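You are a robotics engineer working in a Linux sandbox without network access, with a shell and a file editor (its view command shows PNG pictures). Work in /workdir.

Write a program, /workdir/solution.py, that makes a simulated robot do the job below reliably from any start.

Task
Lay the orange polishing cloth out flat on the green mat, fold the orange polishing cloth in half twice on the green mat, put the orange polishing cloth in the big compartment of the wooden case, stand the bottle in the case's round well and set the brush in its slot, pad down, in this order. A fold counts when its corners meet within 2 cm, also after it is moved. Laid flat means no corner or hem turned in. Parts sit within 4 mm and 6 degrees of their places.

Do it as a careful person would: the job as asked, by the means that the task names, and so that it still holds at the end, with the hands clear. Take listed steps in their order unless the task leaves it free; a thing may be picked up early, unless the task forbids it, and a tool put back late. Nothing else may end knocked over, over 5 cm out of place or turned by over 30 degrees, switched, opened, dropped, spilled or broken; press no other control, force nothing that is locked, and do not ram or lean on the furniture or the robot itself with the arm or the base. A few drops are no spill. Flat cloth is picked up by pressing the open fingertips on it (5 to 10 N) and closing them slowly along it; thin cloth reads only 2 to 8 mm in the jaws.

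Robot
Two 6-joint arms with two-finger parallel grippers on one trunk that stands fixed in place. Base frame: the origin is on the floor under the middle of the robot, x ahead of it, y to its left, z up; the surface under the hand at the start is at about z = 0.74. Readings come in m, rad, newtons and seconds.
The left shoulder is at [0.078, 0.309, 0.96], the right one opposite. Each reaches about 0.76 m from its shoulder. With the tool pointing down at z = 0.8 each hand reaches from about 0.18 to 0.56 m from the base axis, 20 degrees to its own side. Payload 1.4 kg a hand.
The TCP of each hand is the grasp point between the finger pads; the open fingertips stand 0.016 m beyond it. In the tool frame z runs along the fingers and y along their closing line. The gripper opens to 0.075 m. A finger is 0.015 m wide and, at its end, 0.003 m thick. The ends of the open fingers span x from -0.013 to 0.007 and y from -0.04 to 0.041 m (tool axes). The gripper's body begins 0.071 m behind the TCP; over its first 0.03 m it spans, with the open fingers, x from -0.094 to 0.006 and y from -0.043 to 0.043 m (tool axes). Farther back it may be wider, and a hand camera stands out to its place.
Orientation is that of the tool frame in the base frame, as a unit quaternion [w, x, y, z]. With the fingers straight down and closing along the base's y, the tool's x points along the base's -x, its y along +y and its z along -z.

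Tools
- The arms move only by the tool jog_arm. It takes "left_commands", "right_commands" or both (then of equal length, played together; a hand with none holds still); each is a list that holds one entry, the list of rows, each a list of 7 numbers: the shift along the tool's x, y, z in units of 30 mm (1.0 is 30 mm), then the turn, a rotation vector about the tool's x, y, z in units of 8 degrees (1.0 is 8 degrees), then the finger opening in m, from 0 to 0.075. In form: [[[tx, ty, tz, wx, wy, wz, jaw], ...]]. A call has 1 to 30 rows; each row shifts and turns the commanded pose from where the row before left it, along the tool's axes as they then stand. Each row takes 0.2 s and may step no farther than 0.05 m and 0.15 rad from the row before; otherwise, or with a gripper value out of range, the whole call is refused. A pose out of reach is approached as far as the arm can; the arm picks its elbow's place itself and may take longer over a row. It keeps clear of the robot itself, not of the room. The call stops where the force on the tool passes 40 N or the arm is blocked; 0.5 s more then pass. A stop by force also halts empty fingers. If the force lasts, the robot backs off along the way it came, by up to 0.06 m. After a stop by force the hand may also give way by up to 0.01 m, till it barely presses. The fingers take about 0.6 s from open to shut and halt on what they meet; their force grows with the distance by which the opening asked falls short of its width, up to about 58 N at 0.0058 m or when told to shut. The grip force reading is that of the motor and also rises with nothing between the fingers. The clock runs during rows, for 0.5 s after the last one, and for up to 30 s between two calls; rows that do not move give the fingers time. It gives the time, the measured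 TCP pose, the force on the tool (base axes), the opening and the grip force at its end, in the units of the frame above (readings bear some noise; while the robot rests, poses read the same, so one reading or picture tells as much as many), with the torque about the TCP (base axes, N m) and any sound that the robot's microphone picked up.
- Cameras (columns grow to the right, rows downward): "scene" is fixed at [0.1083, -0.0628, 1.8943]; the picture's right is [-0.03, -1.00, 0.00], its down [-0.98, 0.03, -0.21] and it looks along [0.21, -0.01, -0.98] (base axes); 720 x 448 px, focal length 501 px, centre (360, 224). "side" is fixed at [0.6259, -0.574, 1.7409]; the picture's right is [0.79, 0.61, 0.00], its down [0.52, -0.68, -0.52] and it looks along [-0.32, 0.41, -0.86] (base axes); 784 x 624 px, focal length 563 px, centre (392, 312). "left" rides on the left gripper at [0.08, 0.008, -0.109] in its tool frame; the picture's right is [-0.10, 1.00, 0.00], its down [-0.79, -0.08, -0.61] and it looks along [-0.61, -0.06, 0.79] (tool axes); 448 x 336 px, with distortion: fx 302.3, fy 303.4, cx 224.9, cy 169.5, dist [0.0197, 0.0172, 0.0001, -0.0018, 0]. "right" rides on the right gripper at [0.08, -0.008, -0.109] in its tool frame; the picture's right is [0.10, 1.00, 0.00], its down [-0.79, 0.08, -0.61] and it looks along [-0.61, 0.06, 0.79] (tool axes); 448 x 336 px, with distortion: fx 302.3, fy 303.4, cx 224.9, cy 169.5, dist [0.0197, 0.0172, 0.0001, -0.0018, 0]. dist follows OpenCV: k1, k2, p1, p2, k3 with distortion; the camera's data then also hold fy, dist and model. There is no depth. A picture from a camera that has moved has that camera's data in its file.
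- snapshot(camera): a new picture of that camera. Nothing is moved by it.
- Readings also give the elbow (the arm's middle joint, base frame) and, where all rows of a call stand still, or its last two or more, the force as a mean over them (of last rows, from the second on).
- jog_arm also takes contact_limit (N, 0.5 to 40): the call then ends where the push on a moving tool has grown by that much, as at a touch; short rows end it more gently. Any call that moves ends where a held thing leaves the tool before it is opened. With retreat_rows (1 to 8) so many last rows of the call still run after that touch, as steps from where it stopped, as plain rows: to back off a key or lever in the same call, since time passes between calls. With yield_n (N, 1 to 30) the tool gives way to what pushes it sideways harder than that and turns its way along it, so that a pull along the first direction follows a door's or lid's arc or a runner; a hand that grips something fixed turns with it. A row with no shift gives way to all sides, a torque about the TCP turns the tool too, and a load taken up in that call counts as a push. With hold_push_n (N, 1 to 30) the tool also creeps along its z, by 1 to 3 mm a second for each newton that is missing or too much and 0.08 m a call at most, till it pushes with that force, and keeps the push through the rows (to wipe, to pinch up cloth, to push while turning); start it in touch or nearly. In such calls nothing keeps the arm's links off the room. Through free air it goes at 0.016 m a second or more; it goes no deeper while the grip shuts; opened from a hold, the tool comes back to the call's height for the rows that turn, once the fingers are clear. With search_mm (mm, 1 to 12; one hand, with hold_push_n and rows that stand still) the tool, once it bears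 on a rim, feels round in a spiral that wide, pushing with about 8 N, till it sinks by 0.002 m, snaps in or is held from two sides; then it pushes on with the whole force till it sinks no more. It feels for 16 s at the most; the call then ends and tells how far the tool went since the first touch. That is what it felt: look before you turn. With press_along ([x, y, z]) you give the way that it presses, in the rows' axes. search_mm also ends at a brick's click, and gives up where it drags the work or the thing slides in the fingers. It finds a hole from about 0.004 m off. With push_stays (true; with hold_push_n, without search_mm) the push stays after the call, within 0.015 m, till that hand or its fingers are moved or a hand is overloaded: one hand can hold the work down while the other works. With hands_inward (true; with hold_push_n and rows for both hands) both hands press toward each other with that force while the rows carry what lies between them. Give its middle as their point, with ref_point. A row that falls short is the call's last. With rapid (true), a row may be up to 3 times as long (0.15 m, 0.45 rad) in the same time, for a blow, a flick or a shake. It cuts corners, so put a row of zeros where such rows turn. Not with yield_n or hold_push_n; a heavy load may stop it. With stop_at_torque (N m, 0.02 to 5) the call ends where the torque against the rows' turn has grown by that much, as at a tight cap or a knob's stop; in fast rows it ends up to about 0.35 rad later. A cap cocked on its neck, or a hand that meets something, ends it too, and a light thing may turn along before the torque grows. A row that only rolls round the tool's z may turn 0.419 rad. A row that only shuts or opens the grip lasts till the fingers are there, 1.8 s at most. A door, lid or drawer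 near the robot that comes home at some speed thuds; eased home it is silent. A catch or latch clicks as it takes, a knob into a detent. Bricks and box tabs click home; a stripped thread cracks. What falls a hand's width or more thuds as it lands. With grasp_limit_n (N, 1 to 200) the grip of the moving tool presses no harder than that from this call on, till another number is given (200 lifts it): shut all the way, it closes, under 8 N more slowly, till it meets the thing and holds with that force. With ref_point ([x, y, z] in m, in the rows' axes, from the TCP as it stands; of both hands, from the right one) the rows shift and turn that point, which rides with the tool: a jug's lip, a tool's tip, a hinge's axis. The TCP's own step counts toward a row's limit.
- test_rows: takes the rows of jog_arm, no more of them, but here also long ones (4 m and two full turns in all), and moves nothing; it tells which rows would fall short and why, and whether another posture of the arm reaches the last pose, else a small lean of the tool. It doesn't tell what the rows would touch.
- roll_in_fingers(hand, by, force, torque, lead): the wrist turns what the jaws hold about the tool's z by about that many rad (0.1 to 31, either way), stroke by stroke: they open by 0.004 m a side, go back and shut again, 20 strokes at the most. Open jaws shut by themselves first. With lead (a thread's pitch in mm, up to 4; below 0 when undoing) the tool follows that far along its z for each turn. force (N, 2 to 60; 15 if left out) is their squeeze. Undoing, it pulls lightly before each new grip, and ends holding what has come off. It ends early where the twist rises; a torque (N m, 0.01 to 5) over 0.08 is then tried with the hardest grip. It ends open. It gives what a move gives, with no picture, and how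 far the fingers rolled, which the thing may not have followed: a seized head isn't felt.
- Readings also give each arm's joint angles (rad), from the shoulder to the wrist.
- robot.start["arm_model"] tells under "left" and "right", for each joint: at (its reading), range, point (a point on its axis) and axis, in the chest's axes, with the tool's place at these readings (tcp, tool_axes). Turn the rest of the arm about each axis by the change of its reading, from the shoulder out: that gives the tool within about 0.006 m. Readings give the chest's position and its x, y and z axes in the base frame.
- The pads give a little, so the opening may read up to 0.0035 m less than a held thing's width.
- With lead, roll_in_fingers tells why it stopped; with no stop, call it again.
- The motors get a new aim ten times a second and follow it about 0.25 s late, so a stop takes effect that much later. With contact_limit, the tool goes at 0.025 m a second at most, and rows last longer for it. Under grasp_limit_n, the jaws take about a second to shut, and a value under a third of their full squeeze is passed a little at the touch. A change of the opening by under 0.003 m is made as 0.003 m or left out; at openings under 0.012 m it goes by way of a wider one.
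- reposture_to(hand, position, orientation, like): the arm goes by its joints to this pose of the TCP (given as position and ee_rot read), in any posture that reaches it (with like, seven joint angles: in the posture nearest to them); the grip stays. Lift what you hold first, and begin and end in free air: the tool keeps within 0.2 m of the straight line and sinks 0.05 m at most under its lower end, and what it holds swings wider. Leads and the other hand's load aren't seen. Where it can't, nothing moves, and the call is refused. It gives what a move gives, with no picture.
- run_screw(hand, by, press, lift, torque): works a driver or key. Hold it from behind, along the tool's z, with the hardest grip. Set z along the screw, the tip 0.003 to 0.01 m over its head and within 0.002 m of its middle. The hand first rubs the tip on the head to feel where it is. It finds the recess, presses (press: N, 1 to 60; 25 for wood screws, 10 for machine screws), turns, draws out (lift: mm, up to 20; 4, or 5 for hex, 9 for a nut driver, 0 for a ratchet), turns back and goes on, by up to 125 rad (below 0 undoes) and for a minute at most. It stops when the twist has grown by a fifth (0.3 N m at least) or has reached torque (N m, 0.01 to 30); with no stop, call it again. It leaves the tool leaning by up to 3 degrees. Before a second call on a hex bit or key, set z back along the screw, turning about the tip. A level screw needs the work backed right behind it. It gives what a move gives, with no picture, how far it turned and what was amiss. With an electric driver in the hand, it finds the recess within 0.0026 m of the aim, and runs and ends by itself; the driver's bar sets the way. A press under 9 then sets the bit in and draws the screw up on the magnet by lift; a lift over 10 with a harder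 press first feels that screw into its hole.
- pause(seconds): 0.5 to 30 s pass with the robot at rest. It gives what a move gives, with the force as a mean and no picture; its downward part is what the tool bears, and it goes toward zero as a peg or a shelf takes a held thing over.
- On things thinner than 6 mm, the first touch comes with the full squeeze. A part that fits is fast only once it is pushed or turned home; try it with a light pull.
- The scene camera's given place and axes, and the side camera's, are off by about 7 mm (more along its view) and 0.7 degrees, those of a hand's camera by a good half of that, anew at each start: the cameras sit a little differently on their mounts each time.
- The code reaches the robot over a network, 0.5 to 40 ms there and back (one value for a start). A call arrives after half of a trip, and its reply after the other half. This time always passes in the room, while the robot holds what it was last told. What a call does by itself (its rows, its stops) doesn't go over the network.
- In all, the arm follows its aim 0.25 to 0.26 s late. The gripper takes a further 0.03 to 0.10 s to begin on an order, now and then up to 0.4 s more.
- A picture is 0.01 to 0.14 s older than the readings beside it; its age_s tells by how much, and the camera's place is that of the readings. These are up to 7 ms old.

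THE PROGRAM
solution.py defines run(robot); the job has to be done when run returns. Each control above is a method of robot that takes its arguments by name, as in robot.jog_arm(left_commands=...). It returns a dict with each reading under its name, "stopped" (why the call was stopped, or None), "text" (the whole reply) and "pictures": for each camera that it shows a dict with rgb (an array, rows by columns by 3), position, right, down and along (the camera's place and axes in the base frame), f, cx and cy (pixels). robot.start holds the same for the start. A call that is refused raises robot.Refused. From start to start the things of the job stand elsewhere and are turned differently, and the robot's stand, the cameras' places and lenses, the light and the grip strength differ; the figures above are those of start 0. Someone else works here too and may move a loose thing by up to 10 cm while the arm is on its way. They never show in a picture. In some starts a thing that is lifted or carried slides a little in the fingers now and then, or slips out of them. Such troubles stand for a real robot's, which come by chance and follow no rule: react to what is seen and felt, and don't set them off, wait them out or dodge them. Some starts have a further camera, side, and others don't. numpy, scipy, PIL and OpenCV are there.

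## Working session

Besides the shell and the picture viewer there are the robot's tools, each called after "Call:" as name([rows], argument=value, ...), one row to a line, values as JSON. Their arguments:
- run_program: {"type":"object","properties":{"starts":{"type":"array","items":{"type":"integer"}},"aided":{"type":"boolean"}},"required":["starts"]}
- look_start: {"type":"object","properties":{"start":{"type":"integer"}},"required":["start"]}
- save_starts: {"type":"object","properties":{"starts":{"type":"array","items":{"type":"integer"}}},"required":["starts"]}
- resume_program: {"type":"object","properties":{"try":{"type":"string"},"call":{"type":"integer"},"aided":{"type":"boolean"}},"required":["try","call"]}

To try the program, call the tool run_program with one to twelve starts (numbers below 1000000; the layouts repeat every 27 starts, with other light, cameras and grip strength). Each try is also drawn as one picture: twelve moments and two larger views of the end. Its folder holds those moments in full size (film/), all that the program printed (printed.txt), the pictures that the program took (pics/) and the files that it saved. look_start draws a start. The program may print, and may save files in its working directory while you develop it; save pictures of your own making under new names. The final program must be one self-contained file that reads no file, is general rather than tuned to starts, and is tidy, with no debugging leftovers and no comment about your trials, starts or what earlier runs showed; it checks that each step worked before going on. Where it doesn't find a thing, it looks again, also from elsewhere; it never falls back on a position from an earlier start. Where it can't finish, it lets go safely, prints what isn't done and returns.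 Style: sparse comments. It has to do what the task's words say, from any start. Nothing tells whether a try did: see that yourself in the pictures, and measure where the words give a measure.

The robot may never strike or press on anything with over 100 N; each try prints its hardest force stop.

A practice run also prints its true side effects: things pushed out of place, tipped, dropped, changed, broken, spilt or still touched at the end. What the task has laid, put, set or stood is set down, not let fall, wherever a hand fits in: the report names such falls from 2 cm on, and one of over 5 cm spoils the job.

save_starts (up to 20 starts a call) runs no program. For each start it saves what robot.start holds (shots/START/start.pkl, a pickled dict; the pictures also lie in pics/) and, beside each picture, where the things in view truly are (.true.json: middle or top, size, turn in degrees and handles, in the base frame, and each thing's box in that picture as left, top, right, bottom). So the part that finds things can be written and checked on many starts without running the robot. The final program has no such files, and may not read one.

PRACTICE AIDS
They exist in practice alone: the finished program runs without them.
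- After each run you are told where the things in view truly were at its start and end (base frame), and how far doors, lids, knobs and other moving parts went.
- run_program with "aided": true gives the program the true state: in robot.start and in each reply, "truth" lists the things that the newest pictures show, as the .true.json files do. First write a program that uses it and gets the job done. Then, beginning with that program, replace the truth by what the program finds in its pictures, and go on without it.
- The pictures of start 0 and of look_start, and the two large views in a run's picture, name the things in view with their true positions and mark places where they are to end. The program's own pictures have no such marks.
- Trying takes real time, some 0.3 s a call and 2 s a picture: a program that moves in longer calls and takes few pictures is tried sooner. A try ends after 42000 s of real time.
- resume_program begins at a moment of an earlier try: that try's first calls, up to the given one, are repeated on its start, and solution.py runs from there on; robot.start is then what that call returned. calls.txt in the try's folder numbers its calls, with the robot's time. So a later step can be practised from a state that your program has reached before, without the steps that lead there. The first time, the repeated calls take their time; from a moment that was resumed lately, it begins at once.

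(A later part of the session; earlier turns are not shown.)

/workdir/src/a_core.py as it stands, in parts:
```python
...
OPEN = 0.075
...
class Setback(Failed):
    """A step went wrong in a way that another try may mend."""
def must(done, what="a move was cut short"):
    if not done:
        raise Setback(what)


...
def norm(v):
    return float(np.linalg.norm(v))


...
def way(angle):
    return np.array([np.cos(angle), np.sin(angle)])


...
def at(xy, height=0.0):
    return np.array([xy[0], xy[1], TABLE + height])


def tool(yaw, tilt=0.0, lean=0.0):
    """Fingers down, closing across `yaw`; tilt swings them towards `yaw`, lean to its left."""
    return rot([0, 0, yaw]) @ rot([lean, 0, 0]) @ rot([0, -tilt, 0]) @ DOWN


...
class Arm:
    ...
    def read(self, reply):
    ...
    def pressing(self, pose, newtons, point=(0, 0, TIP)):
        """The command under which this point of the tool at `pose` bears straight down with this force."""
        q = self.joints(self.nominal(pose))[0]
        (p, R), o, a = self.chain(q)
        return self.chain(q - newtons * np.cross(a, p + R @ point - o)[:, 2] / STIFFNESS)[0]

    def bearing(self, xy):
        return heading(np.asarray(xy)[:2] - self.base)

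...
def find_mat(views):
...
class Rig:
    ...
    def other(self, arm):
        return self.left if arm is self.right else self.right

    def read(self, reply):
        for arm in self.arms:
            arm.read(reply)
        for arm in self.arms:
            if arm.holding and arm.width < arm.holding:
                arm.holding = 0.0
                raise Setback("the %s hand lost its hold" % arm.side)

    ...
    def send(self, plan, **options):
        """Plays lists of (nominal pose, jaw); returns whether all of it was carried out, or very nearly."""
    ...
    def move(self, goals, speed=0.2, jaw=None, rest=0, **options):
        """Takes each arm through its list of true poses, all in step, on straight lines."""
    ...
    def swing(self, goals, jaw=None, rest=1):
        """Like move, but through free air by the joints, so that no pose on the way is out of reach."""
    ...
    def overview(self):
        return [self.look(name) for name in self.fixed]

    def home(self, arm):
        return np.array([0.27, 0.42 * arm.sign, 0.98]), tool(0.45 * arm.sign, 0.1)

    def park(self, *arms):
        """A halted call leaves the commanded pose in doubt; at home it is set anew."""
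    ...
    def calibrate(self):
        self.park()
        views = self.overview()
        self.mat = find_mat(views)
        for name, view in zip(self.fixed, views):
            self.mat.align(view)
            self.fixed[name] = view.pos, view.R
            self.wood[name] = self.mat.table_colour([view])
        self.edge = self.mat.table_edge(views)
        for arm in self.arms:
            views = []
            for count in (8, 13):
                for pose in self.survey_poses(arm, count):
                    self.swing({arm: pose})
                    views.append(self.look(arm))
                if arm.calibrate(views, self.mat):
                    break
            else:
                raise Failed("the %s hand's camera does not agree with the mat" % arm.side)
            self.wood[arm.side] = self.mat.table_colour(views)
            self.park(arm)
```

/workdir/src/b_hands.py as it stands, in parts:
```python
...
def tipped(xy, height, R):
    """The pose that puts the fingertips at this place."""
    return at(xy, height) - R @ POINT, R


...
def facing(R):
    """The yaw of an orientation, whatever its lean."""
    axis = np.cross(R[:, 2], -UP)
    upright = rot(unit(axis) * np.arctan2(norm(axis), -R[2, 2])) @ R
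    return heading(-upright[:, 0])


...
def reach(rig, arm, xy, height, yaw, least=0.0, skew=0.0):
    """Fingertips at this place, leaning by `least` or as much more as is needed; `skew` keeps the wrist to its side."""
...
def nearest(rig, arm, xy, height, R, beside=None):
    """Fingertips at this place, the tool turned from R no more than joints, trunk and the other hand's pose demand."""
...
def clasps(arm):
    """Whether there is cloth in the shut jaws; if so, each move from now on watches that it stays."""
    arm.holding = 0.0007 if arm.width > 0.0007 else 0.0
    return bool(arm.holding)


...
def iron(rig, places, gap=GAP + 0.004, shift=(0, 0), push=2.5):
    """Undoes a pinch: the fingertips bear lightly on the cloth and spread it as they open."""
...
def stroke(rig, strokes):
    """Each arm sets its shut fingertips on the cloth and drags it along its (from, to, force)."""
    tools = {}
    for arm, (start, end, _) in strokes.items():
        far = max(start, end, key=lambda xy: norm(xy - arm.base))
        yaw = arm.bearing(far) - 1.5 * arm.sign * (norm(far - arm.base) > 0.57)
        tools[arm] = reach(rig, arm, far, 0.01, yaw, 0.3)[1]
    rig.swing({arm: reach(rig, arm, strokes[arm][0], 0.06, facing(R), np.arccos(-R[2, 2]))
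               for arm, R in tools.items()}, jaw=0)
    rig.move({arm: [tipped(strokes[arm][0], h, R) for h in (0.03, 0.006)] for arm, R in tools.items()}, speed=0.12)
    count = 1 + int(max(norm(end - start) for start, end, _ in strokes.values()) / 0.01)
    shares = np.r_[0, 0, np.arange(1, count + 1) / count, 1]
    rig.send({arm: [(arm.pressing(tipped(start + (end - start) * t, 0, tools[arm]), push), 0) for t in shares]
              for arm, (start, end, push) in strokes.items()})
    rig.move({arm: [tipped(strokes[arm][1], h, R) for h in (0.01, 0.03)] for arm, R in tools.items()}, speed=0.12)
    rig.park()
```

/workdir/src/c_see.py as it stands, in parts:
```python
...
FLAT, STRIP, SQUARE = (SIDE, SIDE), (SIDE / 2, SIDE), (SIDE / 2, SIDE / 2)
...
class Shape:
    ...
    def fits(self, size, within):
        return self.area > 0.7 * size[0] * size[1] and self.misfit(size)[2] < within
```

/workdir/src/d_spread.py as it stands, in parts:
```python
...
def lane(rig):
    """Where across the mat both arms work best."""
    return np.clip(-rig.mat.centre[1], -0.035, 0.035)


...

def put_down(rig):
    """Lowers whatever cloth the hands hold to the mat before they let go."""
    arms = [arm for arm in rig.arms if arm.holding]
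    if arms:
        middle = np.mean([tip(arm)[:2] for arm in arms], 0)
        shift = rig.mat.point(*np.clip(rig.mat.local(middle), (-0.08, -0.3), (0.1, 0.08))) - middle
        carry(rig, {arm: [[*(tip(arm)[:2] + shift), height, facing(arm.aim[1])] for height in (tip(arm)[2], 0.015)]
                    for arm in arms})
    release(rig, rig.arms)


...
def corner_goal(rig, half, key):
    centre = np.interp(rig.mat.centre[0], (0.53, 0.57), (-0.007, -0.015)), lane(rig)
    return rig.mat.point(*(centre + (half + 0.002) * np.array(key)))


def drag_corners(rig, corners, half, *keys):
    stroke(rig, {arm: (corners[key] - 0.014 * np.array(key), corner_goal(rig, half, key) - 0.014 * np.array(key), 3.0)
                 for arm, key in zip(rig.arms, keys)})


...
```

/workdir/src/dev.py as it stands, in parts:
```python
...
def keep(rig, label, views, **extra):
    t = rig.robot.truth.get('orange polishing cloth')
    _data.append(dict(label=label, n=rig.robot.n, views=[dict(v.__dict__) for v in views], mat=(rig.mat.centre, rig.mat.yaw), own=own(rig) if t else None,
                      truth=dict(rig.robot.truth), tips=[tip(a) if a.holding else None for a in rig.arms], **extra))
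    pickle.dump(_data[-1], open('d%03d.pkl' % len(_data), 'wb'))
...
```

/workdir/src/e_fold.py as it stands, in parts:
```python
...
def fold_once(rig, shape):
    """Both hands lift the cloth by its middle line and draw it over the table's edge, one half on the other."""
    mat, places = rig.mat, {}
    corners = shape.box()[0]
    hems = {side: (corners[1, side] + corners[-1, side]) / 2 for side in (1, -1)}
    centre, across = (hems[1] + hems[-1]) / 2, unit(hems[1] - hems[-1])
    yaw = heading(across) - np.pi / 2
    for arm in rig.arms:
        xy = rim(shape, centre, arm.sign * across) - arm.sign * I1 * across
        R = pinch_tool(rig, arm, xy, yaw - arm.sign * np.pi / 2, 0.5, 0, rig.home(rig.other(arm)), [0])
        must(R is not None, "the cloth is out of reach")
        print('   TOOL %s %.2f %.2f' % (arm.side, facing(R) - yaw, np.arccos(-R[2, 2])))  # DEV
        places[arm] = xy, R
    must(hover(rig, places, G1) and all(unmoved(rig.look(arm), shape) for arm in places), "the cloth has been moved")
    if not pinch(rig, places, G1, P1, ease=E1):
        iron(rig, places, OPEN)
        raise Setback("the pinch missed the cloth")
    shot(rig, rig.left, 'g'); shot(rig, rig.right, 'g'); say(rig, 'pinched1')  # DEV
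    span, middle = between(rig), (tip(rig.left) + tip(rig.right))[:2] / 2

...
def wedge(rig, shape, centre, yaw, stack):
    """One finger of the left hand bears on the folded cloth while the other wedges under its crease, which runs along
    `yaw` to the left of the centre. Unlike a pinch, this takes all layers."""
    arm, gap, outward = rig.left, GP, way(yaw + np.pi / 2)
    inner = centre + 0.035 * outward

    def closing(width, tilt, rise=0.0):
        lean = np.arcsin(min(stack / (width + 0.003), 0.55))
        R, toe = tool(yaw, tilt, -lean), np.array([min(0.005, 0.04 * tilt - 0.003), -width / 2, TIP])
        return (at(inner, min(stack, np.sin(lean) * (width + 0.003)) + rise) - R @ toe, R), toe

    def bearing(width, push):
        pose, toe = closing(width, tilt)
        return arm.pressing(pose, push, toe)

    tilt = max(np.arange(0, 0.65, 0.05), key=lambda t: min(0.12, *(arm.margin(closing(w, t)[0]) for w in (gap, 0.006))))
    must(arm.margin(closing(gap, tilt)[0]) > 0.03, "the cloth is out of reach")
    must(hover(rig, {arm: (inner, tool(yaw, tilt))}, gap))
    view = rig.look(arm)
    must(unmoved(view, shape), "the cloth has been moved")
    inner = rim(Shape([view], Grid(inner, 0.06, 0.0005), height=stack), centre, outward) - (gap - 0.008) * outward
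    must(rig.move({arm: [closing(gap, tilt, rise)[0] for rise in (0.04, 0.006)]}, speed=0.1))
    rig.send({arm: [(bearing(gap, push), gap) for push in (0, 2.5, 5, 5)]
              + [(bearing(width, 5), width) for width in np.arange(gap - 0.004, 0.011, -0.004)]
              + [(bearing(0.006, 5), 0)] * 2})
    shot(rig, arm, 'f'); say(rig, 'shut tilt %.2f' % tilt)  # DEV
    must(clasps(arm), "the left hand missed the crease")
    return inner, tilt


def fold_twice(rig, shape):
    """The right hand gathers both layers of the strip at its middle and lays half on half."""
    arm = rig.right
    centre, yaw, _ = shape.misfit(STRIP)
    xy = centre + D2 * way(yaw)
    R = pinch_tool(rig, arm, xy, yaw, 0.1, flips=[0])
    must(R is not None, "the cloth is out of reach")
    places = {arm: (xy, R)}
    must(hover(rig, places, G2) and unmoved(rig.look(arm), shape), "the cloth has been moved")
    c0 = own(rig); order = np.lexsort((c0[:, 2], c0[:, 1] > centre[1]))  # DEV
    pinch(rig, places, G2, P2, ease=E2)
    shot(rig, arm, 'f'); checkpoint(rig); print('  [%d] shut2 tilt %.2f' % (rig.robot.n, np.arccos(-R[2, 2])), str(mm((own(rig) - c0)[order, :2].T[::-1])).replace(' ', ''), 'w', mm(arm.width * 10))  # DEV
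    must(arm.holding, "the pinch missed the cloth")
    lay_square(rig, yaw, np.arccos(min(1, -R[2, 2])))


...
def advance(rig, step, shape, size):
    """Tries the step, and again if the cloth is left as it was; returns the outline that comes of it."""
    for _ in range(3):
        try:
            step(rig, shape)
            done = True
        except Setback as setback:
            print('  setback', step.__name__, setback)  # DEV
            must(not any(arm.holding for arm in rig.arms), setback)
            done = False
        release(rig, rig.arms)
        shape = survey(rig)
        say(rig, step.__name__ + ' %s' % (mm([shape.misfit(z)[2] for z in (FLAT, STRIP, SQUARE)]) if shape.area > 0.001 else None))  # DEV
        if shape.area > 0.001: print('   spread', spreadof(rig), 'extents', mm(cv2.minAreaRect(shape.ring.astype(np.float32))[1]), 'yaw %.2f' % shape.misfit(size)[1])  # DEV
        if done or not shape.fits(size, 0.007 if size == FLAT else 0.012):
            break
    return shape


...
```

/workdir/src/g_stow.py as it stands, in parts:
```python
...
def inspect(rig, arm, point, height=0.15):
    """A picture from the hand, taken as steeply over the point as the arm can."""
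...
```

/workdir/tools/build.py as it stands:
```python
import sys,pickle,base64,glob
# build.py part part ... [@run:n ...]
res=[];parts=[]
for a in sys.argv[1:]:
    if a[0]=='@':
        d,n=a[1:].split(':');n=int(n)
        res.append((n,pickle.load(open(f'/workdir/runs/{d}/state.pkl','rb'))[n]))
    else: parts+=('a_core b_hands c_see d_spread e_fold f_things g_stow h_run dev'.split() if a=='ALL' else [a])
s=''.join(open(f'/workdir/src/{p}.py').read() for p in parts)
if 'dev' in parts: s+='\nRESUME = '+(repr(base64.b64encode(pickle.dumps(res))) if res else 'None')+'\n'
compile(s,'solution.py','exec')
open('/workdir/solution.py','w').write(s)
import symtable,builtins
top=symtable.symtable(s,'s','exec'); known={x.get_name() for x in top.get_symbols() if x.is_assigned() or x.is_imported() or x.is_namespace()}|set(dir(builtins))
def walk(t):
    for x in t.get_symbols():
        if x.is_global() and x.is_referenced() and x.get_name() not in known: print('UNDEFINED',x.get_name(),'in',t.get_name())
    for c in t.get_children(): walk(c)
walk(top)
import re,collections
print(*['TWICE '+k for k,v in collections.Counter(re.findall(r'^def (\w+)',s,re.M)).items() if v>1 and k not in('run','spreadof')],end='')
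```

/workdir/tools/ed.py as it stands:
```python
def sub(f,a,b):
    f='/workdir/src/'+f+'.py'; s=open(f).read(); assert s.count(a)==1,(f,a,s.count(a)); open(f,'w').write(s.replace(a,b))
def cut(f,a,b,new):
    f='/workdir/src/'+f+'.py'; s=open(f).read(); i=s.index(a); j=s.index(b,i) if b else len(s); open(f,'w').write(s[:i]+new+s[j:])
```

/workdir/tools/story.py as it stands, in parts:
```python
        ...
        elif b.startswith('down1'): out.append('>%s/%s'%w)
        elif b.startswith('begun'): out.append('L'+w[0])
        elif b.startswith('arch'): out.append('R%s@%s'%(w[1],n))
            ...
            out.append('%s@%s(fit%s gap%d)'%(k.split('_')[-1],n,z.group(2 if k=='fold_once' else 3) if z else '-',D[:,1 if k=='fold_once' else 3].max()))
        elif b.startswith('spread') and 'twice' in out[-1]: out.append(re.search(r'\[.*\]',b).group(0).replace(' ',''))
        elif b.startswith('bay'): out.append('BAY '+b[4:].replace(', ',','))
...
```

```bash
cd /workdir && python3 - <<'EOF'
exec(open('tools/ed.py').read())
sub('b_hands',"""    rig.swing({arm: reach(rig, arm, strokes[arm][0], 0.06, facing(R), np.arccos(-R[2, 2]))
               for arm, R in tools.items()}, jaw=0)
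    rig.move({arm: [tipped(strokes[arm][0], h, R) for h in (0.03, 0.006)] for arm, R in tools.items()}, speed=0.12)
""","""    must(rig.swing({arm: reach(rig, arm, strokes[arm][0], 0.06, facing(R), np.arccos(-R[2, 2]))
                    for arm, R in tools.items()}, jaw=0))
    must(rig.move({arm: [along(arm, 0, height) for height in (0.03, 0.006)] for arm in tools}, speed=0.12))
""")
sub('b_hands',"""    rig.send({arm: [(arm.pressing(tipped(start + (end - start) * t, 0, tools[arm]), push), 0) for t in shares]
              for arm, (start, end, push) in strokes.items()})
    rig.move({arm: [tipped(strokes[arm][1], h, R) for h in (0.01, 0.03)] for arm, R in tools.items()}, speed=0.12)
""","""    must(rig.send({arm: [(arm.pressing(along(arm, t, 0), 3.0), 0) for t in shares] for arm in tools}))
    rig.move({arm: [along(arm, 1, height) for height in (0.01, 0.03)] for arm in tools}, speed=0.12)
""")
sub('b_hands',"""along its (from, to, force).\"\"\"
    tools = {}
    for arm, (start, end, _) in strokes.items():
""","""along its (from, to).\"\"\"
    def along(arm, share, height):
        start, end = strokes[arm]
        return nearest(rig, arm, start + (end - start) * share, height, tools[arm])

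    tools = {}
    for arm, (start, end) in strokes.items():
""")
sub('b_hands',"for start, end, _ in strokes.values()","for start, end in strokes.values()")
sub('d_spread'," - 0.014 * np.array(key), 3.0)"," - 0.014 * np.array(key))")
sub('d_spread',"centre = np.interp(rig.mat.centre[0], (0.53, 0.57), (-0.007, -0.015)), lane(rig)","centre = np.interp(norm(rig.mat.centre - rig.left.base), (0.58, 0.62), (-0.007, -0.016)), lane(rig)")
sub('e_fold',"""yaw - arm.sign * np.pi / 2, 0.5, 0, rig.home(rig.other(arm)), [0])
        must(R is not None, "the cloth is out of reach")
""","""yaw - arm.sign * np.pi / 2, 0.1, 0, rig.home(rig.other(arm)), [0])
        if R is None:
            near = {arm: corners[-1, arm.sign] + 0.014 * np.array([1, -arm.sign]) for arm in rig.arms}
            stroke(rig, {arm: (xy, xy + [-0.022, 0.004]) for arm, xy in near.items()})
            raise Setback("the cloth was out of reach")
""")
sub('e_fold',"""    must(arm.holding, "the pinch missed the cloth")
""","""    if not FOUR_LAYERS < arm.width < 0.005:
        iron(rig, places, OPEN, push=5)
        raise Setback("the pinch did not take both layers")
""")
sub('e_fold',"""    must(clasps(arm), "the left hand missed the crease")
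""","""    if not (clasps(arm) and arm.width > FOUR_LAYERS):
        arm.holding = 0.0
        rig.send({arm: [(bearing(width, 2.5), width) for width in np.linspace(0.006, gap, 5)]})
        rig.move({arm: closing(gap, tilt, 0.03)[0]}, speed=0.1)
        raise Setback("the left hand did not get under all layers")
""")
sub('e_fold',"BRINK = ","FOUR_LAYERS = 0.002\nBRINK = ")
sub('e_fold',"""        if done or not shape.fits(size, 0.007 if size == FLAT else 0.012):
""","""        if done and size != SQUARE and shape.area > 0.001: keep(rig, 'c1' if size == FLAT else 'c2', [inspect(rig, rig.right, at(shape.centre), 0.2 if size == FLAT else 0.14)]); rig.park()  # DEV
        if done or not shape.fits(size, 0.012):
""")
sub('a_core',"""        views = self.overview()
        self.mat = find_mat(views)
""","""        for aside in (0.75, 1.0, None):
            views = self.overview()
            self.mat = find_mat(views)
            if self.mat:
                break
            must(aside, "the mat is not to be seen")
            self.swing({arm: self.home(arm, aside) for arm in self.arms})
""")
sub('a_core',"""    def home(self, arm):
        return np.array([0.27, 0.42 * arm.sign, 0.98]), tool(0.45 * arm.sign, 0.1)
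""","""    def home(self, arm, aside=0.52):
        return np.r_[arm.base + 0.242 * way(aside * arm.sign), 0.98], tool((aside - 0.07) * arm.sign, 0.1)
""")
sub('h_run',"""        put_down(rig)
    rig.park()""","""    for finish in (put_down, put_down):
        with suppress(Failed, robot.Refused):
            return finish(rig)""")
s=open('tools/story.py').read()
s=s.replace("        elif b.startswith('begun')","        elif b.startswith('shut2'): out.append('P2w%s@%s'%(l.split()[-1],n))\n        elif b.startswith('begun')")
s=s.replace(" and 'twice' in out[-1]"," and out[-1][:4] in ('twic','once')")
open('tools/story.py','w').write(s)
EOF
python3 tools/build.py ALL full; cat src/full.py; cat tools/dry2.py | head -30
```

```text
def main(robot):
    global LIMIT
    LIMIT = 1100
    real_run(Spy(robot))
exec(open('/workdir/tools/dry0.py').read())
import time
class S2:
    grid=Grid([0.5,0],0.5,0.01); bare=np.zeros((101,101),bool)
def survey(*a): return S2
for m in MATS:
    out=[]
    for hs in ('right','left'):
        rig=setup(m); rig.edge=-0.185; h=getattr(rig,hs); f=rig.other(h); t0=time.time()
        rig.swing({h:reach(rig,h,rig.mat.point(0,0),0.02,h.bearing(m),0.3)}); cur.clear(); h.body=0.0
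        trail(rig,h,0.27); say(rig,'t')
        al=unit([np.interp(m[0],(0.5,0.575),(0.42,0.42 if h.sign>0 else 0.1)),0.9*h.sign])
        ok=''.join('+' if pinch_tool(rig,f,tip(h)[:2]-al*(d-0.035),heading(al)) is not None else '-' for d in (0.2,0.23,0.26,0.29,0.32))
        xy=tip(h)[:2]-al*0.25; R=pinch_tool(rig,f,xy,heading(al)); f.body=wrap(heading(al)-facing(R)); rig.swing({f:tipped(xy,0.015,R)}); cur.clear()
        lay_away(rig,np.pi/2); say(rig,'a'); let_go(rig,[h]); peer(rig,h,rig.mat.point(0,lane(rig))); ph=mm(tip(h)[2]); say(rig,'p')
        xy=rig.mat.point(-0.04,lane(rig)); R=pinch_tool(rig,h,xy,-h.sign*np.pi/4); h.body=wrap(-facing(R)); rig.swing({h:tipped(xy,0.015,R)}); cur.clear()
        lay_flat(rig); say(rig,'rel')
        builtins.print(m,hs[0],ok,ph,' '.join('%s %.2f/%d%s'%(w.strip()[:2],min(a,b),1000*c,'' if d else '!') for w,a,b,c,d in log),'%.0fs'%(time.time()-t0))
```

Call:
run_program(starts=[27,28,30,31,32,33,34,35,36,43,47,48], aided=true)

```text
start 27: the program ran to its end; ended at 1101 s after 679 calls; force stops 1, the hardest at 40 N; side effects: none; picture: runs/165_start27/film.png
truly, at the start (base frame, m): orange polishing cloth middle [0.447, -0.444, 0.756], its own corners [[0.411, -0.342, 0.741], [0.452, -0.416, 0.741], [0.53, -0.51, 0.741], [0.487, -0.414, 0.741]], 26% lying open; green mat top [0.475, -0.155, 0.74], turned -90.0 degrees; big compartment of the wooden case top [0.435, 0.198, 0.75], turned -90.0 degrees; cleaner bottle middle [0.5, 0.435, 0.789], turned -43.0 degrees; record brush middle [0.399, 0.332, 0.76], turned -81.0 degrees; cleaning job tray middle [0.435, 0.21, 0.747], turned -90.0 degrees; wooden case middle [0.435, 0.168, 0.758], turned -90.0 degrees
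truly, at the end (base frame, m): orange polishing cloth middle [0.351, -0.128, 0.735], its own corners [[0.386, -0.17, 0.75], [0.274, -0.057, 0.676], [0.274, -0.238, 0.693], [0.482, -0.219, 0.751]], 53% lying open; green mat top [0.475, -0.155, 0.74], turned -90.0 degrees; big compartment of the wooden case top [0.435, 0.198, 0.75], turned -90.0 degrees; cleaner bottle middle [0.5, 0.435, 0.789], turned -43.0 degrees; record brush middle [0.399, 0.332, 0.76], turned -81.0 degrees; cleaning job tray middle [0.435, 0.21, 0.747], turned -90.0 degrees; wooden case middle [0.435, 0.168, 0.758], turned -90.0 degrees; channel one fader middle [0.434, -0.797, 0.789], slid to 0.0 (shut 0.0, open 0.07)
truly, parts that move: channel one fader slides from 0 (shut) to 70 (open) mm: 0 at the start, 0 to 0 on the way, 0 at the end; channel two fader slides from 0 (shut) to 70 (open) mm: 8 at the start, 8 to 8 on the way, 8 at the end; channel three fader slides from 0 (shut) to 70 (open) mm: 4 at the start, 4 to 4 on the way, 4 at the end; channel four fader slides from 0 (shut) to 70 (open) mm: 0 at the start, 0 to 0 on the way, 0 at the end

start 28: the program ran to its end; ended at 1101 s after 633 calls; force stops 0; side effects: care cloth is still touched; picture: runs/165_start28/film.png
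truly, at the start (base frame, m): orange polishing cloth middle [0.497, -0.466, 0.757], its own corners [[0.425, -0.378, 0.741], [0.483, -0.442, 0.741], [0.597, -0.46, 0.741], [0.466, -0.53, 0.741]], 27% lying open; green mat top [0.525, -0.155, 0.74], turned -90.0 degrees; big compartment of the wooden case top [0.485, 0.198, 0.75], turned -90.0 degrees; cleaner bottle middle [0.554, 0.421, 0.789], turned 162.0 degrees; record brush middle [0.449, 0.332, 0.76], turned -81.0 degrees; cleaning job tray middle [0.485, 0.21, 0.747], turned -90.0 degrees; wooden case middle [0.485, 0.168, 0.758], turned -90.0 degrees
truly, at the end (base frame, m): orange polishing cloth middle [0.588, -0.103, 0.752], its own corners [[0.609, -0.016, 0.765], [0.467, -0.063, 0.766], [0.597, -0.03, 0.787], [0.575, -0.211, 0.765]], 31% lying open; green mat top [0.525, -0.155, 0.74], turned -90.0 degrees; big compartment of the wooden case top [0.485, 0.198, 0.75], turned -90.0 degrees; cleaner bottle middle [0.554, 0.421, 0.789], turned 162.0 degrees; record brush middle [0.449, 0.332, 0.76], turned -81.0 degrees; wooden case middle [0.485, 0.168, 0.758], turned -90.0 degrees; cleaning job tray middle [0.485, 0.21, 0.747], turned -90.0 degrees
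truly, parts that move: channel one fader slides from 0 (shut) to 70 (open) mm: 0 at the start, 0 to 0 on the way, 0 at the end; channel two fader slides from 0 (shut) to 70 (open) mm: 8 at the start, 8 to 8 on the way, 8 at the end; channel three fader slides from 0 (shut) to 70 (open) mm: 4 at the start, 4 to 4 on the way, 4 at the end; channel four fader slides from 0 (shut) to 70 (open) mm: 0 at the start, 0 to 0 on the way, 0 at the end; channel five fader slides from 0 (shut) to 70 (open) mm: 8 at the start, 8 to 8 on the way, 8 at the end

start 30: the program ran to its end; ended at 1102 s after 643 calls; force stops 0; side effects: care cloth is still touched; picture: runs/165_start30/film.png
truly, at the start (base frame, m): orange polishing cloth middle [0.541, -0.464, 0.759], its own corners [[0.508, -0.372, 0.741], [0.549, -0.44, 0.741], [0.622, -0.532, 0.741], [0.56, -0.426, 0.76]], 24% lying open; green mat top [0.525, -0.155, 0.74], turned -90.0 degrees; big compartment of the wooden case top [0.485, 0.198, 0.75], turned -90.0 degrees; cleaner bottle middle [0.576, 0.42, 0.789], turned 148.0 degrees; record brush middle [0.449, 0.332, 0.76], turned -81.0 degrees; cleaning job tray middle [0.485, 0.21, 0.747], turned -90.0 degrees; wooden case middle [0.485, 0.168, 0.758], turned -90.0 degrees
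truly, at the end (base frame, m): orange polishing cloth middle [0.532, -0.106, 0.878], its own corners [[0.565, 0.027, 0.775], [0.531, -0.222, 0.754], [0.526, -0.243, 0.946], [0.524, -0.009, 0.936]], 16% lying open; green mat top [0.525, -0.155, 0.74], turned -90.0 degrees; big compartment of the wooden case top [0.485, 0.198, 0.75], turned -90.0 degrees; cleaner bottle middle [0.576, 0.42, 0.789], turned 148.0 degrees; record brush middle [0.449, 0.332, 0.76], turned -81.0 degrees; wooden case middle [0.485, 0.168, 0.758], turned -90.0 degrees; cleaning job tray middle [0.485, 0.21, 0.747], turned -90.0 degrees
truly, parts that move: channel one fader slides from 0 (shut) to 70 (open) mm: 0 at the start, 0 to 0 on the way, 0 at the end; channel two fader slides from 0 (shut) to 70 (open) mm: 8 at the start, 8 to 8 on the way, 8 at the end; channel three fader slides from 0 (shut) to 70 (open) mm: 4 at the start, 4 to 4 on the way, 4 at the end; channel four fader slides from 0 (shut) to 70 (open) mm: 0 at the start, 0 to 0 on the way, 0 at the end; channel five fader slides from 0 (shut) to 70 (open) mm: 8 at the start, 8 to 8 on the way, 8 at the end; channel six fader slides from 0 (shut) to 70 (open) mm: 4 at the start, 4 to 4 on the way, 4 at the end; effect fader slides from 0 (shut) to 70 (open) mm: 0 at the start, 0 to 0 on the way, 0 at the end

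start 31: the program ran to its end; ended at 1101 s after 667 calls; force stops 1, the hardest at 40 N; side effects: care cloth is still touched; picture: runs/165_start31/film.png
truly, at the start (base frame, m): orange polishing cloth middle [0.378, -0.489, 0.755], its own corners [[0.387, -0.373, 0.741], [0.389, -0.451, 0.741], [0.441, -0.556, 0.741], [0.405, -0.584, 0.741]], 24% lying open; green mat top [0.475, -0.155, 0.74], turned -90.0 degrees; big compartment of the wooden case top [0.435, 0.198, 0.75], turned -90.0 degrees; cleaner bottle middle [0.5, 0.448, 0.789], turned -172.0 degrees; record brush middle [0.399, 0.332, 0.76], turned -81.0 degrees; cleaning job tray middle [0.435, 0.21, 0.747], turned -90.0 degrees; wooden case middle [0.435, 0.168, 0.758], turned -90.0 degrees
truly, at the end (base frame, m): orange polishing cloth middle [0.535, -0.124, 0.751], its own corners [[0.53, -0.035, 0.741], [0.535, -0.239, 0.74], [0.441, -0.151, 0.741], [0.562, 0.001, 0.776]], 35% lying open; green mat top [0.475, -0.155, 0.74], turned -90.0 degrees; big compartment of the wooden case top [0.435, 0.198, 0.75], turned -90.0 degrees; cleaner bottle middle [0.5, 0.448, 0.789], turned -172.0 degrees; record brush middle [0.399, 0.332, 0.76], turned -81.0 degrees; wooden case middle [0.435, 0.168, 0.758], turned -90.0 degrees; cleaning job tray middle [0.435, 0.21, 0.747], turned -90.0 degrees
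truly, parts that move: channel one fader slides from 0 (shut) to 70 (open) mm: 0 at the start, 0 to 0 on the way, 0 at the end; channel two fader slides from 0 (shut) to 70 (open) mm: 8 at the start, 8 to 8 on the way, 8 at the end; channel three fader slides from 0 (shut) to 70 (open) mm: 4 at the start, 4 to 4 on the way, 4 at the end

start 32: the program ran to its end; ended at 1039 s after 778 calls; force stops 0; side effects: none; picture: runs/165_start32/film.png
truly, at the start (base frame, m): orange polishing cloth middle [0.467, -0.252, 0.757], its own corners [[0.46, -0.149, 0.741], [0.478, -0.227, 0.741], [0.525, -0.346, 0.741], [0.504, -0.221, 0.75]], 23% lying open; green mat top [0.475, 0.045, 0.74], turned -90.0 degrees; big compartment of the wooden case top [0.435, 0.398, 0.75], turned -90.0 degrees; cleaner bottle middle [0.495, 0.646, 0.789], turned -20.0 degrees; record brush middle [0.399, 0.532, 0.76], turned -81.0 degrees; cleaning job tray middle [0.435, 0.41, 0.747], turned -90.0 degrees; wooden case middle [0.435, 0.368, 0.758], turned -90.0 degrees
truly, at the end (base frame, m): orange polishing cloth middle [0.467, 0.009, 0.741], its own corners [[0.34, -0.117, 0.743], [0.34, 0.138, 0.744], [0.596, 0.137, 0.741], [0.594, -0.116, 0.744]], 100% lying open; green mat top [0.475, 0.045, 0.74], turned -90.0 degrees; big compartment of the wooden case top [0.435, 0.398, 0.75], turned -90.0 degrees; cleaner bottle middle [0.495, 0.646, 0.789], turned -20.0 degrees; record brush middle [0.399, 0.532, 0.76], turned -81.0 degrees; cleaning job tray middle [0.435, 0.41, 0.747], turned -90.0 degrees; wooden case middle [0.435, 0.368, 0.758], turned -90.0 degrees; channel one fader middle [0.435, -0.597, 0.789], slid to 0.0 (shut 0.0, open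 0.07); channel two fader middle [0.431, -0.628, 0.789], slid to 0.008 (shut 0.0, open 0.07); channel three fader middle [0.416, -0.655, 0.789], slid to 0.004 (shut 0.0, open 0.07); channel four fader middle [0.401, -0.681, 0.789], slid to 0.0 (shut 0.0, open 0.07); channel five fader middle [0.397, -0.712, 0.789], slid to 0.008 (shut 0.0, open 0.07); channel six fader middle [0.382, -0.738, 0.789], slid to 0.004 (shut 0.0, open 0.07); effect fader middle [0.367, -0.764, 0.789], slid to 0.0 (shut 0.0, open 0.07); group fader middle [0.354, -0.796, 0.789], slid to 0.0 (shut 0.0, open 0.07); mixer effect mute button middle [0.385, -0.79, 0.787], slid to -0.0 (shut 0.0, open 0.002)
truly, parts that move: channel one fader slides from 0 (shut) to 70 (open) mm: 0 at the start, 0 to 0 on the way, 0 at the end; channel two fader slides from 0 (shut) to 70 (open) mm: 8 at the start, 8 to 8 on the way, 8 at the end; channel three fader slides from 0 (shut) to 70 (open) mm: 4 at the start, 4 to 4 on the way, 4 at the end; channel four fader slides from 0 (shut) to 70 (open) mm: 0 at the start, 0 to 0 on the way, 0 at the end; channel five fader slides from 0 (shut) to 70 (open) mm: 8 at the start, 8 to 8 on the way, 8 at the end; channel six fader slides from 0 (shut) to 70 (open) mm: 4 at the start, 4 to 4 on the way, 4 at the end; effect fader slides from 0 (shut) to 70 (open) mm: 0 at the start, 0 to 0 on the way, 0 at the end; group fader slides from 0 (shut) to 70 (open) mm: 0 at the start, 0 to 0 on the way, 0 at the end

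start 33: the program ran to its end; ended at 1103 s after 735 calls; force stops 0; side effects: none; picture: runs/165_start33/film.png
truly, at the start (base frame, m): orange polishing cloth middle [0.467, -0.399, 0.757], its own corners [[0.415, -0.306, 0.741], [0.476, -0.368, 0.741], [0.572, -0.44, 0.741], [0.403, -0.442, 0.741]], 30% lying open; green mat top [0.475, -0.105, 0.74], turned -90.0 degrees; big compartment of the wooden case top [0.435, 0.248, 0.75], turned -90.0 degrees; cleaner bottle middle [0.499, 0.487, 0.789], turned 25.0 degrees; record brush middle [0.399, 0.382, 0.76], turned -81.0 degrees; cleaning job tray middle [0.435, 0.26, 0.747], turned -90.0 degrees; wooden case middle [0.435, 0.218, 0.758], turned -90.0 degrees
truly, at the end (base frame, m): orange polishing cloth middle [0.474, -0.07, 0.741], its own corners [[0.594, 0.06, 0.743], [0.341, 0.054, 0.741], [0.353, -0.202, 0.747], [0.592, -0.184, 0.755]], 99% lying open; green mat top [0.475, -0.105, 0.74], turned -90.0 degrees; big compartment of the wooden case top [0.435, 0.248, 0.75], turned -90.0 degrees; cleaner bottle middle [0.499, 0.487, 0.789], turned 25.0 degrees; record brush middle [0.399, 0.382, 0.76], turned -81.0 degrees; wooden case middle [0.435, 0.218, 0.758], turned -90.0 degrees; cleaning job tray middle [0.435, 0.26, 0.747], turned -90.0 degrees
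truly, parts that move: channel one fader slides from 0 (shut) to 70 (open) mm: 0 at the start, 0 to 0 on the way, 0 at the end; channel two fader slides from 0 (shut) to 70 (open) mm: 8 at the start, 8 to 8 on the way, 8 at the end; channel three fader slides from 0 (shut) to 70 (open) mm: 4 at the start, 4 to 4 on the way, 4 at the end; channel four fader slides from 0 (shut) to 70 (open) mm: 0 at the start, 0 to 0 on the way, 0 at the end; channel five fader slides from 0 (shut) to 70 (open) mm: 8 at the start, 8 to 8 on the way, 8 at the end; channel six fader slides from 0 (shut) to 70 (open) mm: 4 at the start, 4 to 4 on the way, 4 at the end

start 34: the program ran to its end; ended at 1101 s after 623 calls; force stops 0; side effects: care cloth is still touched; picture: runs/165_start34/film.png
truly, at the start (base frame, m): orange polishing cloth middle [0.47, -0.497, 0.753], its own corners [[0.458, -0.385, 0.741], [0.485, -0.473, 0.741], [0.568, -0.554, 0.741], [0.371, -0.53, 0.741]], 36% lying open; green mat top [0.525, -0.155, 0.74], turned -90.0 degrees; big compartment of the wooden case top [0.485, 0.198, 0.75], turned -90.0 degrees; cleaner bottle middle [0.528, 0.438, 0.789], turned 37.0 degrees; record brush middle [0.449, 0.332, 0.76], turned -81.0 degrees; cleaning job tray middle [0.485, 0.21, 0.747], turned -90.0 degrees; wooden case middle [0.485, 0.168, 0.758], turned -90.0 degrees
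truly, at the end (base frame, m): orange polishing cloth middle [0.43, -0.179, 0.995], its own corners [[0.386, -0.151, 0.846], [0.436, -0.181, 1.023], [0.477, -0.117, 1.06], [0.465, -0.161, 0.921]], 15% lying open; green mat top [0.525, -0.155, 0.74], turned -90.0 degrees; big compartment of the wooden case top [0.485, 0.198, 0.75], turned -90.0 degrees; cleaner bottle middle [0.528, 0.438, 0.789], turned 37.0 degrees; record brush middle [0.449, 0.332, 0.76], turned -81.0 degrees
truly, parts that move: channel one fader slides from 0 (shut) to 70 (open) mm: 0 at the start, 0 to 0 on the way, 0 at the end; channel two fader slides from 0 (shut) to 70 (open) mm: 8 at the start, 8 to 8 on the way, 8 at the end; channel three fader slides from 0 (shut) to 70 (open) mm: 4 at the start, 4 to 4 on the way, 4 at the end; channel four fader slides from 0 (shut) to 70 (open) mm: 0 at the start, 0 to 0 on the way, 0 at the end; channel five fader slides from 0 (shut) to 70 (open) mm: 8 at the start, 8 to 8 on the way, 8 at the end; channel six fader slides from 0 (shut) to 70 (open) mm: 4 at the start, 4 to 4 on the way, 4 at the end; effect fader slides from 0 (shut) to 70 (open) mm: 0 at the start, 0 to 0 on the way, 0 at the end; rack amplifier power switch turns from -13 (shut) to 13 (open) degrees: -13 at the start, -13 to -13 on the way, -13 at the end

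start 35: the program ran to its end; ended at 1101 s after 721 calls; force stops 0; side effects: none; picture: runs/165_start35/film.png
truly, at the start (base frame, m): orange polishing cloth middle [0.462, -0.385, 0.754], its own corners [[0.44, -0.281, 0.741], [0.469, -0.356, 0.741], [0.56, -0.476, 0.741], [0.374, -0.395, 0.741]], 35% lying open; green mat top [0.425, -0.055, 0.74], turned -90.0 degrees; big compartment of the wooden case top [0.385, 0.298, 0.75], turned -90.0 degrees; cleaner bottle middle [0.453, 0.543, 0.789], turned -13.0 degrees; record brush middle [0.349, 0.432, 0.76], turned -81.0 degrees; cleaning job tray middle [0.385, 0.31, 0.747], turned -90.0 degrees; wooden case middle [0.385, 0.268, 0.758], turned -90.0 degrees
truly, at the end (base frame, m): orange polishing cloth middle [0.42, -0.024, 0.742], its own corners [[0.295, -0.154, 0.741], [0.537, -0.141, 0.742], [0.544, 0.102, 0.744], [0.291, 0.1, 0.741]], 97% lying open; green mat top [0.425, -0.055, 0.74], turned -90.0 degrees; big compartment of the wooden case top [0.385, 0.298, 0.75], turned -90.0 degrees; cleaner bottle middle [0.453, 0.543, 0.789], turned -13.0 degrees; record brush middle [0.349, 0.432, 0.76], turned -81.0 degrees; wooden case middle [0.385, 0.268, 0.758], turned -90.0 degrees; cleaning job tray middle [0.385, 0.31, 0.747], turned -90.0 degrees; channel one fader middle [0.384, -0.697, 0.789], slid to 0.0 (shut 0.0, open 0.07); channel two fader middle [0.381, -0.728, 0.789], slid to 0.008 (shut 0.0, open 0.07); channel three fader middle [0.366, -0.755, 0.789], slid to 0.004 (shut 0.0, open 0.07); channel four fader middle [0.351, -0.781, 0.789], slid to 0.0 (shut 0.0, open 0.07); channel five fader middle [0.347, -0.812, 0.789], slid to 0.008 (shut 0.0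, open 0.07)
truly, parts that move: channel one fader slides from 0 (shut) to 70 (open) mm: 0 at the start, 0 to 0 on the way, 0 at the end; channel two fader slides from 0 (shut) to 70 (open) mm: 8 at the start, 8 to 8 on the way, 8 at the end; channel three fader slides from 0 (shut) to 70 (open) mm: 4 at the start, 4 to 4 on the way, 4 at the end; channel four fader slides from 0 (shut) to 70 (open) mm: 0 at the start, 0 to 0 on the way, 0 at the end; channel five fader slides from 0 (shut) to 70 (open) mm: 8 at the start, 8 to 8 on the way, 8 at the end; channel six fader slides from 0 (shut) to 70 (open) mm: 4 at the start, 4 to 4 on the way, 4 at the end

start 36: the program ran to its end; ended at 1100 s after 612 calls; force stops 0; side effects: care cloth is still touched; picture: runs/165_start36/film.png
truly, at the start (base frame, m): orange polishing cloth middle [0.479, -0.374, 0.756], its own corners [[0.497, -0.263, 0.741], [0.505, -0.345, 0.741], [0.541, -0.465, 0.741], [0.406, -0.353, 0.741]], 30% lying open; green mat top [0.525, -0.105, 0.74], turned -90.0 degrees; big compartment of the wooden case top [0.485, 0.248, 0.75], turned -90.0 degrees; cleaner bottle middle [0.486, 0.496, 0.789], turned -94.0 degrees; record brush middle [0.449, 0.382, 0.76], turned -81.0 degrees; cleaning job tray middle [0.485, 0.26, 0.747], turned -90.0 degrees; wooden case middle [0.485, 0.218, 0.758], turned -90.0 degrees
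truly, at the end (base frame, m): orange polishing cloth middle [0.578, -0.066, 0.749], its own corners [[0.605, -0.243, 0.765], [0.555, -0.057, 0.741], [0.601, 0.108, 0.75], [0.461, -0.079, 0.746]], 47% lying open; green mat top [0.525, -0.105, 0.74], turned -90.0 degrees; big compartment of the wooden case top [0.485, 0.248, 0.75], turned -90.0 degrees; cleaner bottle middle [0.486, 0.496, 0.789], turned -94.0 degrees; record brush middle [0.449, 0.382, 0.76], turned -81.0 degrees; wooden case middle [0.485, 0.218, 0.758], turned -90.0 degrees; cleaning job tray middle [0.485, 0.26, 0.747], turned -90.0 degrees
truly, parts that move: channel one fader slides from 0 (shut) to 70 (open) mm: 0 at the start, 0 to 0 on the way, 0 at the end; channel two fader slides from 0 (shut) to 70 (open) mm: 8 at the start, 8 to 8 on the way, 8 at the end; channel three fader slides from 0 (shut) to 70 (open) mm: 4 at the start, 4 to 4 on the way, 4 at the end

start 43: the program ran to its end; ended at 986 s after 839 calls; force stops 0; side effects: none; picture: runs/165_start43/film.png
truly, at the start (base frame, m): orange polishing cloth middle [0.426, -0.453, 0.755], its own corners [[0.398, -0.351, 0.741], [0.427, -0.417, 0.741], [0.521, -0.516, 0.741], [0.377, -0.472, 0.741]], 26% lying open; green mat top [0.425, -0.105, 0.74], turned -90.0 degrees; big compartment of the wooden case top [0.385, 0.248, 0.75], turned -90.0 degrees; cleaner bottle middle [0.449, 0.489, 0.789], turned -152.0 degrees; record brush middle [0.349, 0.382, 0.76], turned -81.0 degrees; cleaning job tray middle [0.385, 0.26, 0.747], turned -90.0 degrees; wooden case middle [0.385, 0.218, 0.758], turned -90.0 degrees
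truly, at the end (base frame, m): orange polishing cloth middle [0.414, -0.073, 0.741], its own corners [[0.288, -0.205, 0.741], [0.285, 0.051, 0.741], [0.539, 0.057, 0.744], [0.545, -0.195, 0.741]], 100% lying open; green mat top [0.425, -0.105, 0.74], turned -90.0 degrees; big compartment of the wooden case top [0.385, 0.248, 0.75], turned -90.0 degrees; cleaner bottle middle [0.449, 0.489, 0.789], turned -152.0 degrees; record brush middle [0.349, 0.382, 0.76], turned -81.0 degrees; cleaning job tray middle [0.385, 0.26, 0.747], turned -90.0 degrees; wooden case middle [0.385, 0.218, 0.758], turned -90.0 degrees; channel one fader middle [0.384, -0.747, 0.789], slid to 0.0 (shut 0.0, open 0.07); channel two fader middle [0.381, -0.778, 0.789], slid to 0.008 (shut 0.0, open 0.07); channel three fader middle [0.366, -0.805, 0.789], slid to 0.004 (shut 0.0, open 0.07)
truly, parts that move: channel one fader slides from 0 (shut) to 70 (open) mm: 0 at the start, 0 to 0 on the way, 0 at the end; channel two fader slides from 0 (shut) to 70 (open) mm: 8 at the start, 8 to 8 on the way, 8 at the end; channel three fader slides from 0 (shut) to 70 (open) mm: 4 at the start, 4 to 4 on the way, 4 at the end

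start 47: the program ran to its end; ended at 655 s after 509 calls; force stops 0; side effects: none; picture: runs/165_start47/film.png
truly, at the start (base frame, m): orange polishing cloth middle [0.439, -0.395, 0.749], its own corners [[0.407, -0.28, 0.741], [0.433, -0.361, 0.741], [0.535, -0.442, 0.739], [0.401, -0.453, 0.716]], 21% lying open; green mat top [0.425, -0.005, 0.74], turned -90.0 degrees; big compartment of the wooden case top [0.385, 0.348, 0.75], turned -90.0 degrees; cleaner bottle middle [0.468, 0.571, 0.789], turned 158.0 degrees; record brush middle [0.349, 0.482, 0.76], turned -81.0 degrees; cleaning job tray middle [0.385, 0.36, 0.747], turned -90.0 degrees; wooden case middle [0.385, 0.318, 0.758], turned -90.0 degrees
truly, at the end (base frame, m): orange polishing cloth middle [0.417, 0.008, 0.741], its own corners [[0.544, -0.122, 0.742], [0.291, -0.114, 0.741], [0.288, 0.137, 0.741], [0.544, 0.131, 0.741]], 99% lying open; green mat top [0.425, -0.005, 0.74], turned -90.0 degrees; big compartment of the wooden case top [0.385, 0.348, 0.75], turned -90.0 degrees; cleaner bottle middle [0.468, 0.571, 0.789], turned 158.0 degrees; record brush middle [0.349, 0.482, 0.76], turned -81.0 degrees; cleaning job tray middle [0.385, 0.36, 0.747], turned -90.0 degrees; wooden case middle [0.385, 0.318, 0.758], turned -90.0 degrees; channel one fader middle [0.385, -0.647, 0.789], slid to 0.0 (shut 0.0, open 0.07); channel two fader middle [0.381, -0.678, 0.789], slid to 0.008 (shut 0.0, open 0.07); channel three fader middle [0.366, -0.705, 0.789], slid to 0.004 (shut 0.0, open 0.07); channel four fader middle [0.351, -0.731, 0.789], slid to 0.0 (shut 0.0, open 0.07); channel five fader middle [0.347, -0.762, 0.789], slid to 0.008 (shut 0.0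, open 0.07)
truly, parts that move: channel one fader slides from 0 (shut) to 70 (open) mm: 0 at the start, 0 to 0 on the way, 0 at the end; channel two fader slides from 0 (shut) to 70 (open) mm: 8 at the start, 8 to 8 on the way, 8 at the end; channel three fader slides from 0 (shut) to 70 (open) mm: 4 at the start, 4 to 4 on the way, 4 at the end; channel four fader slides from 0 (shut) to 70 (open) mm: 0 at the start, 0 to 0 on the way, 0 at the end; channel five fader slides from 0 (shut) to 70 (open) mm: 8 at the start, 8 to 8 on the way, 8 at the end; channel six fader slides from 0 (shut) to 70 (open) mm: 4 at the start, 4 to 4 on the way, 4 at the end; effect fader slides from 0 (shut) to 70 (open) mm: 0 at the start, 0 to 0 on the way, 0 at the end

start 48: the program ran to its end; ended at 1103 s after 647 calls; force stops 0; side effects: care cloth is still touched; picture: runs/165_start48/film.png
truly, at the start (base frame, m): orange polishing cloth middle [0.498, -0.327, 0.757], its own corners [[0.483, -0.223, 0.741], [0.485, -0.309, 0.741], [0.556, -0.415, 0.741], [0.536, -0.292, 0.741]], 26% lying open; green mat top [0.575, -0.055, 0.74], turned -90.0 degrees; big compartment of the wooden case top [0.535, 0.298, 0.75], turned -90.0 degrees; cleaner bottle middle [0.585, 0.518, 0.789], turned -89.0 degrees; record brush middle [0.499, 0.432, 0.76], turned -81.0 degrees; cleaning job tray middle [0.535, 0.31, 0.747], turned -90.0 degrees; wooden case middle [0.535, 0.268, 0.758], turned -90.0 degrees
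truly, at the end (base frame, m): orange polishing cloth middle [0.621, -0.05, 0.75], its own corners [[0.491, -0.129, 0.749], [0.613, -0.102, 0.744], [0.651, 0.095, 0.778], [0.638, -0.093, 0.755]], 36% lying open; green mat top [0.575, -0.055, 0.74], turned -90.0 degrees; big compartment of the wooden case top [0.535, 0.298, 0.75], turned -90.0 degrees; cleaner bottle middle [0.585, 0.518, 0.789], turned -89.0 degrees; record brush middle [0.499, 0.432, 0.76], turned -81.0 degrees; wooden case middle [0.535, 0.268, 0.758], turned -90.0 degrees; cleaning job tray middle [0.535, 0.31, 0.747], turned -90.0 degrees
truly, parts that move: channel one fader slides from 0 (shut) to 70 (open) mm: 0 at the start, 0 to 0 on the way, 0 at the end; channel two fader slides from 0 (shut) to 70 (open) mm: 8 at the start, 8 to 8 on the way, 8 at the end; channel three fader slides from 0 (shut) to 70 (open) mm: 4 at the start, 4 to 4 on the way, 4 at the end; channel four fader slides from 0 (shut) to 70 (open) mm: 0 at the start, 0 to 0 on the way, 0 at the end; channel five fader slides from 0 (shut) to 70 (open) mm: 8 at the start, 8 to 8 on the way, 8 at the end; channel six fader slides from 0 (shut) to 70 (open) mm: 4 at the start, 4 to 4 on the way, 4 at the end; effect fader slides from 0 (shut) to 70 (open) mm: 0 at the start, 0 to 0 on the way, 0 at the end; group fader slides from 0 (shut) to 70 (open) mm: 0 at the start, 0 to 0 on the way, 0 at the end
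```

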